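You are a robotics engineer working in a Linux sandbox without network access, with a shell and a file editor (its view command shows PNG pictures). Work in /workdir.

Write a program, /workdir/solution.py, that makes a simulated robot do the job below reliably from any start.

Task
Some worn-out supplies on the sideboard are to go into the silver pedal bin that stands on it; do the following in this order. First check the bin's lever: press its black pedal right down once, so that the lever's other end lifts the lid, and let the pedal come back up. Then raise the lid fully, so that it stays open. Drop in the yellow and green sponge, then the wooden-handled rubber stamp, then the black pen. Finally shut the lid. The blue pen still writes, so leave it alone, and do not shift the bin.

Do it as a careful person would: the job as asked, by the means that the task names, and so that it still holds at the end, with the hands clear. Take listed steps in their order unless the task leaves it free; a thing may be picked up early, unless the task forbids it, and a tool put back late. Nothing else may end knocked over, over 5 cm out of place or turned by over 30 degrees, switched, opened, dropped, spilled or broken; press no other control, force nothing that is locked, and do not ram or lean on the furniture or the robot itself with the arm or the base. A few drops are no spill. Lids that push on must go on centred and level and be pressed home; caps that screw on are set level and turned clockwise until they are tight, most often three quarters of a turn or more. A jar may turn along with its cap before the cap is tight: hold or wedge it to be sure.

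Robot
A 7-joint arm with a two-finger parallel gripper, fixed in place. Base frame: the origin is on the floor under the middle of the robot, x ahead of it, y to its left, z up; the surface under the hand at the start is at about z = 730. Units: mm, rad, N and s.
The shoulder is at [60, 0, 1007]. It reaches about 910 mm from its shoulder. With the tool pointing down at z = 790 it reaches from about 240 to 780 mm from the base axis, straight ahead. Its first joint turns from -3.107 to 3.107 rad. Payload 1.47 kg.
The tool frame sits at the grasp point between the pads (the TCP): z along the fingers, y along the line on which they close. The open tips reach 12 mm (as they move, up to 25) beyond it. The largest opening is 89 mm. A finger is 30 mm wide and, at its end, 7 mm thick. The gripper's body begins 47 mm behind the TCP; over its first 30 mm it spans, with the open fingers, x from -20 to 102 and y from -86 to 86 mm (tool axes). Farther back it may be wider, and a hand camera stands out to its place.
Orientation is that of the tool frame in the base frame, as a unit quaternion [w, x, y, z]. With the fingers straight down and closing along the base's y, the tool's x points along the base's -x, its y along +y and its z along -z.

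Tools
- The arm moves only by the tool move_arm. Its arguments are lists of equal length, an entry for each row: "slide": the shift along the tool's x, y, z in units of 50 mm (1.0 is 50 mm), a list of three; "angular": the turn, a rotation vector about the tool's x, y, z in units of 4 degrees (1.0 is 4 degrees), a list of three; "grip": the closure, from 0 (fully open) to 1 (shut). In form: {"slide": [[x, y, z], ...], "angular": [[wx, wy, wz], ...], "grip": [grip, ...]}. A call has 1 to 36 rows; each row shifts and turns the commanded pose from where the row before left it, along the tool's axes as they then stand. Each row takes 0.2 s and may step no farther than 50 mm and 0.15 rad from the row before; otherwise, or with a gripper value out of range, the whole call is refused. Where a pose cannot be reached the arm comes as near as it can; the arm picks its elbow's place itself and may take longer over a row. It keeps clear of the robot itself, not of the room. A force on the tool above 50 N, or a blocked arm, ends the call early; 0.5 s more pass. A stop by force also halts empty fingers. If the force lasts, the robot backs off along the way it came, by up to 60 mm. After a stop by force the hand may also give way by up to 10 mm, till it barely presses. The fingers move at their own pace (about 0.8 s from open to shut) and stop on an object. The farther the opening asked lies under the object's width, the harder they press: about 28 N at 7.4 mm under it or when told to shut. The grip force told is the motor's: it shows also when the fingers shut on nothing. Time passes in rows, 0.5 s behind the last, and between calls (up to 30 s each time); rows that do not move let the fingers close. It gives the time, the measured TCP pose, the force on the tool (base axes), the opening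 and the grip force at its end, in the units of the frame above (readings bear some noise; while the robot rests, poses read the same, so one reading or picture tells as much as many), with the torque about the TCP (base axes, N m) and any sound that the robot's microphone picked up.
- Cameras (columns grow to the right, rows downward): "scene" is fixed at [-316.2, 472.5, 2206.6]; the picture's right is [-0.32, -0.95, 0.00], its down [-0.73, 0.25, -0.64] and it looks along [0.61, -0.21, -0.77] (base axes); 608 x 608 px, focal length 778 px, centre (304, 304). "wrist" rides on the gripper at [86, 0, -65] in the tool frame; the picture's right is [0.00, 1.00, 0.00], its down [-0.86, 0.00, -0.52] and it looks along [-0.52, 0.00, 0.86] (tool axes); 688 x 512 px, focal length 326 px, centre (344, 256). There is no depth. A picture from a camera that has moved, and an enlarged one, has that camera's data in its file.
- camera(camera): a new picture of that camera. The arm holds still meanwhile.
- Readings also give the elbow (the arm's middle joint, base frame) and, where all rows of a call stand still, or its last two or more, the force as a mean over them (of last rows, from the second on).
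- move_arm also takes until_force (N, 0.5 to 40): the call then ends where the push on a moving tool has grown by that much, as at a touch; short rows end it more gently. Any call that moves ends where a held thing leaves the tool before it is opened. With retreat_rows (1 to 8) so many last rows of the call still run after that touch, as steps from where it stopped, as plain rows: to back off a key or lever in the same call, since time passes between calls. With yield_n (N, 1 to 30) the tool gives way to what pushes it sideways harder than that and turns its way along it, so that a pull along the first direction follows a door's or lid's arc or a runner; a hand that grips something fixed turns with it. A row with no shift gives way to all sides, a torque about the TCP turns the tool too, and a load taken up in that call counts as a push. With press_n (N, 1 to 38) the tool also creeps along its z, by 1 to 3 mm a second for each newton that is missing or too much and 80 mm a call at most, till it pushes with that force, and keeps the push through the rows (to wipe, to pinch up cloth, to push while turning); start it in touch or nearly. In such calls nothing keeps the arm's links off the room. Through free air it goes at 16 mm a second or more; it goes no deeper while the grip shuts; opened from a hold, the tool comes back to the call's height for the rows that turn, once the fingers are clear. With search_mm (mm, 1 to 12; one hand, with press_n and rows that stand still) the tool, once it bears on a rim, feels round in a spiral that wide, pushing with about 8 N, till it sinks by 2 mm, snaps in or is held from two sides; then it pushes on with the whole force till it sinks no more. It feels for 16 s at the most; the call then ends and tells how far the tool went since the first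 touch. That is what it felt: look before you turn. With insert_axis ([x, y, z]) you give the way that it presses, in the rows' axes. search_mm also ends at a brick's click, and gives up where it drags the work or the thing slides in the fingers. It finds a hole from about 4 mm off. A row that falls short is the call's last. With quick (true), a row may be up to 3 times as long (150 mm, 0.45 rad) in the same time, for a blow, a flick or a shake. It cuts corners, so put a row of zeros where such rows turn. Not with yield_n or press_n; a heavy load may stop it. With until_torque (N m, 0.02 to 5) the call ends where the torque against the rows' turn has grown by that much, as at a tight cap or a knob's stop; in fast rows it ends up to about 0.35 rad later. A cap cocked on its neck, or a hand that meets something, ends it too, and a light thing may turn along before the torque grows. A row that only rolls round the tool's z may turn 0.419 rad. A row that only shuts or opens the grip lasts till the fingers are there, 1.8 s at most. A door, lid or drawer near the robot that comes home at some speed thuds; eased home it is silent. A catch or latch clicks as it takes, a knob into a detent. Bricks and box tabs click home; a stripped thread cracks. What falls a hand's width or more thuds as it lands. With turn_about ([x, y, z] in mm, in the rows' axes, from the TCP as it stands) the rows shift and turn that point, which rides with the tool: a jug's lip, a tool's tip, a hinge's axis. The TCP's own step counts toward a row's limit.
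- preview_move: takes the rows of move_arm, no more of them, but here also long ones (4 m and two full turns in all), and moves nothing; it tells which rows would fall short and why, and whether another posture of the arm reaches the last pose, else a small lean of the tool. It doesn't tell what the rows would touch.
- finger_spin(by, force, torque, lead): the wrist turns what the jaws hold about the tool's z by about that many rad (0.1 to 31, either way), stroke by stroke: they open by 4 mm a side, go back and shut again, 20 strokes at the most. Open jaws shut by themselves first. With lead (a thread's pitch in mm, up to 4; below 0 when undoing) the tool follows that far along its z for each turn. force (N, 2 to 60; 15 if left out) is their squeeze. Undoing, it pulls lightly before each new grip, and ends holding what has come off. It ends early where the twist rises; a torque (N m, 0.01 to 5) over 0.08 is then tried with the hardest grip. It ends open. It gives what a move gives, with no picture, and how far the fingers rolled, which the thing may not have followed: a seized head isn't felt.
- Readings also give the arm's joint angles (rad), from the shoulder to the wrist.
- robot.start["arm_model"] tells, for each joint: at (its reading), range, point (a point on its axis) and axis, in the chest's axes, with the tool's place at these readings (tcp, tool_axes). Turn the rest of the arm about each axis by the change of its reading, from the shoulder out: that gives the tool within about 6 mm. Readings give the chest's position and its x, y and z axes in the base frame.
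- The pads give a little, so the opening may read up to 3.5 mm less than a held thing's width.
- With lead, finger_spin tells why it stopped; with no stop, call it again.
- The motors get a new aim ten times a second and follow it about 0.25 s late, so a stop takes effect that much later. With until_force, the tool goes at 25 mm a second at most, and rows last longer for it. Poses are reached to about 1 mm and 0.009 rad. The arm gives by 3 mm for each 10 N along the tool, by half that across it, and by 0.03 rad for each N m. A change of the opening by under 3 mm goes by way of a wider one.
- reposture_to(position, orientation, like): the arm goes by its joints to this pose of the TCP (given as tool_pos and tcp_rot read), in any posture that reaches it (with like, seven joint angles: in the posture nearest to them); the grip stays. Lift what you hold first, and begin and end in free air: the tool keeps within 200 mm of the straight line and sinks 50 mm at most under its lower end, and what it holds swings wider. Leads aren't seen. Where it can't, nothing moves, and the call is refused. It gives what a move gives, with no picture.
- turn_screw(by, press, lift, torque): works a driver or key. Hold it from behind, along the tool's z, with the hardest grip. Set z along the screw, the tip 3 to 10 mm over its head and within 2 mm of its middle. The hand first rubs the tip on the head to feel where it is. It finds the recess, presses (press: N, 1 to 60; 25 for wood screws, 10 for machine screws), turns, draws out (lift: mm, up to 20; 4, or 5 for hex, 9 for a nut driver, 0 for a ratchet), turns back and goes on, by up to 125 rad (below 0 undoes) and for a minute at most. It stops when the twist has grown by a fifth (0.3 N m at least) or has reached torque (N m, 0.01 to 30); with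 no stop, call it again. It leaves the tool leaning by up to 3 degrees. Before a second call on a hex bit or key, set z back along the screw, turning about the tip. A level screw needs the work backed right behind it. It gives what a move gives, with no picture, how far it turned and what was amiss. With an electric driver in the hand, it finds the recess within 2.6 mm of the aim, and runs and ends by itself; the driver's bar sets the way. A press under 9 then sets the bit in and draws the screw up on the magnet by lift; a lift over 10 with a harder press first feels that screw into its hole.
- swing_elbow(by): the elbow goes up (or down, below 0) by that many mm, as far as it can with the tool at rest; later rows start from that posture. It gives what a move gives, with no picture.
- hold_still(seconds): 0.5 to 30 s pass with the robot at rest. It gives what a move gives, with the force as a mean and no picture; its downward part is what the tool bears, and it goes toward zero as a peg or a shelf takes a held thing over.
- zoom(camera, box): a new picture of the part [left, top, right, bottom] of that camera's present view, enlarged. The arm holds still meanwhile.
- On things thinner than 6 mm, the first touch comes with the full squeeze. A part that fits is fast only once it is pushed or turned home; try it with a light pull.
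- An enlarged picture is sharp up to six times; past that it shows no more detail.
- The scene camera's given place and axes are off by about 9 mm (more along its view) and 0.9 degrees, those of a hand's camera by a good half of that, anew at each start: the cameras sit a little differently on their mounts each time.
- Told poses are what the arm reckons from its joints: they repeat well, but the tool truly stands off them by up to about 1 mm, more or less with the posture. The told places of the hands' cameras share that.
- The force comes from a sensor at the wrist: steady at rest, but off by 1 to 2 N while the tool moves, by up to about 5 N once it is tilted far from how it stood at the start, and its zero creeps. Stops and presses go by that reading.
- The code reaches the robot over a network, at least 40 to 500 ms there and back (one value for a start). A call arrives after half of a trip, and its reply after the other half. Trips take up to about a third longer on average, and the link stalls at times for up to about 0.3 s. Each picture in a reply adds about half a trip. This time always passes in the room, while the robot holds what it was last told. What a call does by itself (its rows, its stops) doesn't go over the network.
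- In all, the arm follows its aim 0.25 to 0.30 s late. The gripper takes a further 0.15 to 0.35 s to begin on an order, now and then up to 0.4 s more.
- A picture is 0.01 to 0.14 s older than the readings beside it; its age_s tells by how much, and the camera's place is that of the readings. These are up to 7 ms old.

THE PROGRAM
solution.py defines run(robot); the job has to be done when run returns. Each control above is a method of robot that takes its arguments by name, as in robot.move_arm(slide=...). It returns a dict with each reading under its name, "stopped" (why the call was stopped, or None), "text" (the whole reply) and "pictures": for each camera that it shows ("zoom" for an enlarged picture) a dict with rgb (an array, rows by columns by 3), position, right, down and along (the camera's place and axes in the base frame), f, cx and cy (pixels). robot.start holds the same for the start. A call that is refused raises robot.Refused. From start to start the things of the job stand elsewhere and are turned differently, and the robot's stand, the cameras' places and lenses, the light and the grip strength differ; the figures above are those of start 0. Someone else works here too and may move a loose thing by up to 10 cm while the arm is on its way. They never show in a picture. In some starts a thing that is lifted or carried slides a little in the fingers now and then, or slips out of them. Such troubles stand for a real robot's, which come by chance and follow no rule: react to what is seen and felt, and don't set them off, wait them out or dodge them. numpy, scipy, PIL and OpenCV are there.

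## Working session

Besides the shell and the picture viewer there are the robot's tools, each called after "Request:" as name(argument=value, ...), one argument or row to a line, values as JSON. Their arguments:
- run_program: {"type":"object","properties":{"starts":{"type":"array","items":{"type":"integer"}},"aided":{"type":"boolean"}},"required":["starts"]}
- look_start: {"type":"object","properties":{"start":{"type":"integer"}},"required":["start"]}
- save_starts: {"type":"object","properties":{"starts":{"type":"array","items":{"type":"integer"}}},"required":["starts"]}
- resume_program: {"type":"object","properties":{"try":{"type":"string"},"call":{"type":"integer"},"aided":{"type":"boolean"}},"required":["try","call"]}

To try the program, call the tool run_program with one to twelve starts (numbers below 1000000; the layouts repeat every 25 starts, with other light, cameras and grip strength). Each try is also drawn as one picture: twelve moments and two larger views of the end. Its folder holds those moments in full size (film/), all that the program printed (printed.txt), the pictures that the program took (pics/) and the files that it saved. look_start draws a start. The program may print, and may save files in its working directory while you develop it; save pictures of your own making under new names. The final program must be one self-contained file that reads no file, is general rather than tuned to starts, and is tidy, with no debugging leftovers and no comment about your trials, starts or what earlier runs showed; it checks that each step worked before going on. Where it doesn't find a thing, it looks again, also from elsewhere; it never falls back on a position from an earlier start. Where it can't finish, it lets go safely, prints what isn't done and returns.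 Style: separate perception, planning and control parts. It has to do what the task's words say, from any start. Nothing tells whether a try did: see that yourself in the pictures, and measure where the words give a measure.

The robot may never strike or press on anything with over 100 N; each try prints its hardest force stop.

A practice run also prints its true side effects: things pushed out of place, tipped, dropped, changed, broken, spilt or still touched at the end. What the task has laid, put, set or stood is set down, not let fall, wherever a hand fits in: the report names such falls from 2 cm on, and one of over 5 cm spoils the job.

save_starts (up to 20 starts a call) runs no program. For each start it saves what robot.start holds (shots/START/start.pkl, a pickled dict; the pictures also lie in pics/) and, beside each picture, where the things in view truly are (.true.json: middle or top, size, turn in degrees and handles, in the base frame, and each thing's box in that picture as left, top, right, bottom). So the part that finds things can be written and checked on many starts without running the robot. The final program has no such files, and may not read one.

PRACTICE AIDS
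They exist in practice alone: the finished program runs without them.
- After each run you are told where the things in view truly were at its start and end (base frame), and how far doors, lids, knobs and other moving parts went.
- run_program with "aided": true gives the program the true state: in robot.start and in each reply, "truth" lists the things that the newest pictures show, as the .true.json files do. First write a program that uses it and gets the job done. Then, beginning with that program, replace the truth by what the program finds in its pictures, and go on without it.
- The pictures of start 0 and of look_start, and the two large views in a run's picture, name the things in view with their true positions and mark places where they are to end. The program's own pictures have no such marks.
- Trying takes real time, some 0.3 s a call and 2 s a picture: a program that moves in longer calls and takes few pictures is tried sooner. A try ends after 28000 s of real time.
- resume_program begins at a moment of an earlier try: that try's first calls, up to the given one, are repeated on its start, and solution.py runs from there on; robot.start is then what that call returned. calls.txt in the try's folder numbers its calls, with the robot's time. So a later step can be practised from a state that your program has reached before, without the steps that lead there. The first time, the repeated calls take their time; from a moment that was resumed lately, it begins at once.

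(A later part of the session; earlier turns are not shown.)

View /tmp/pens.png

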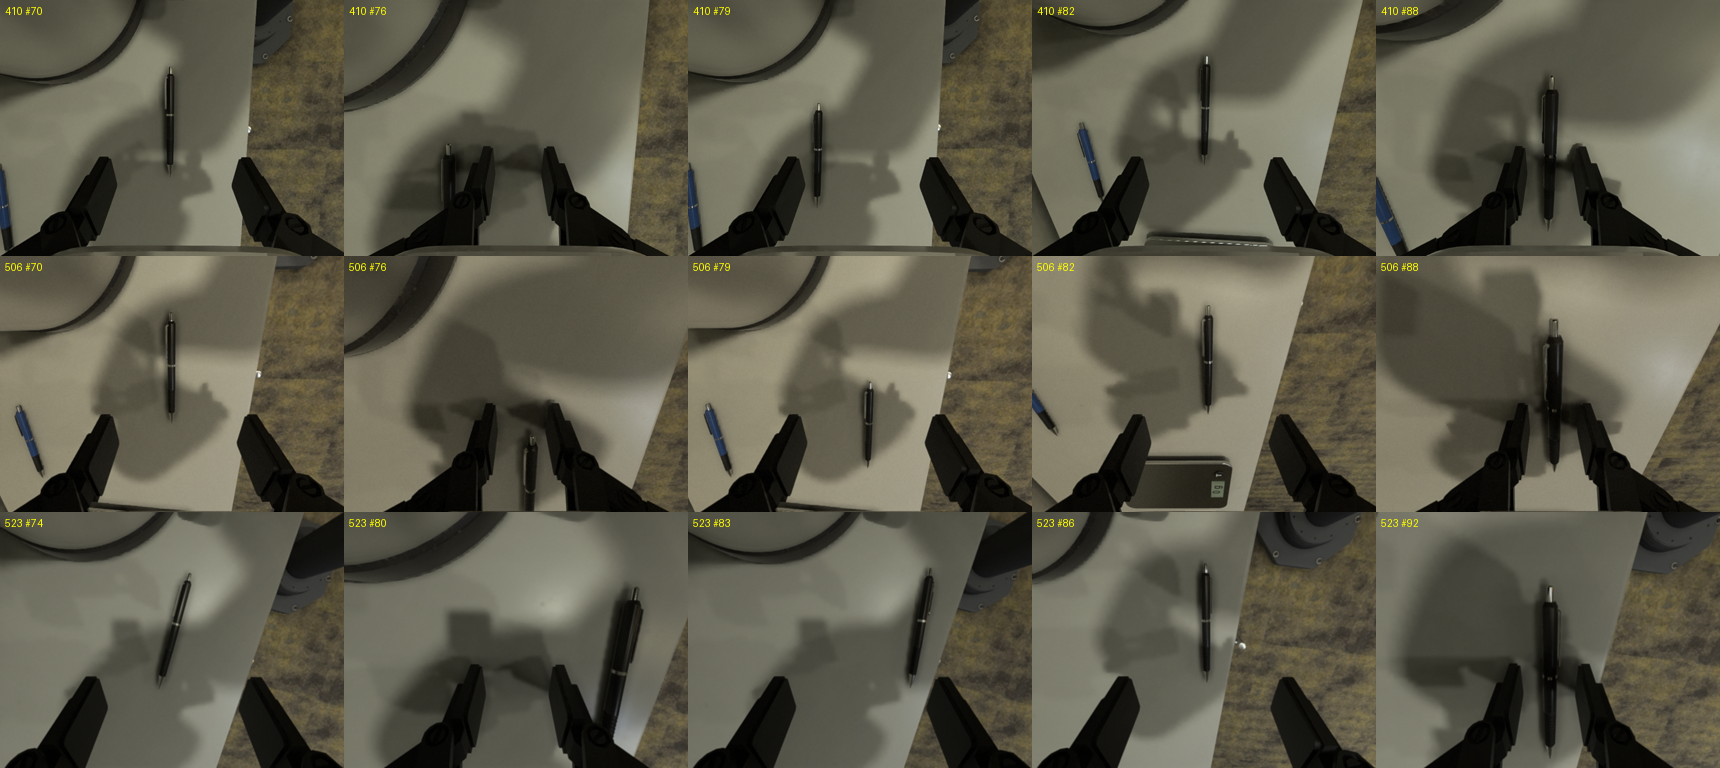

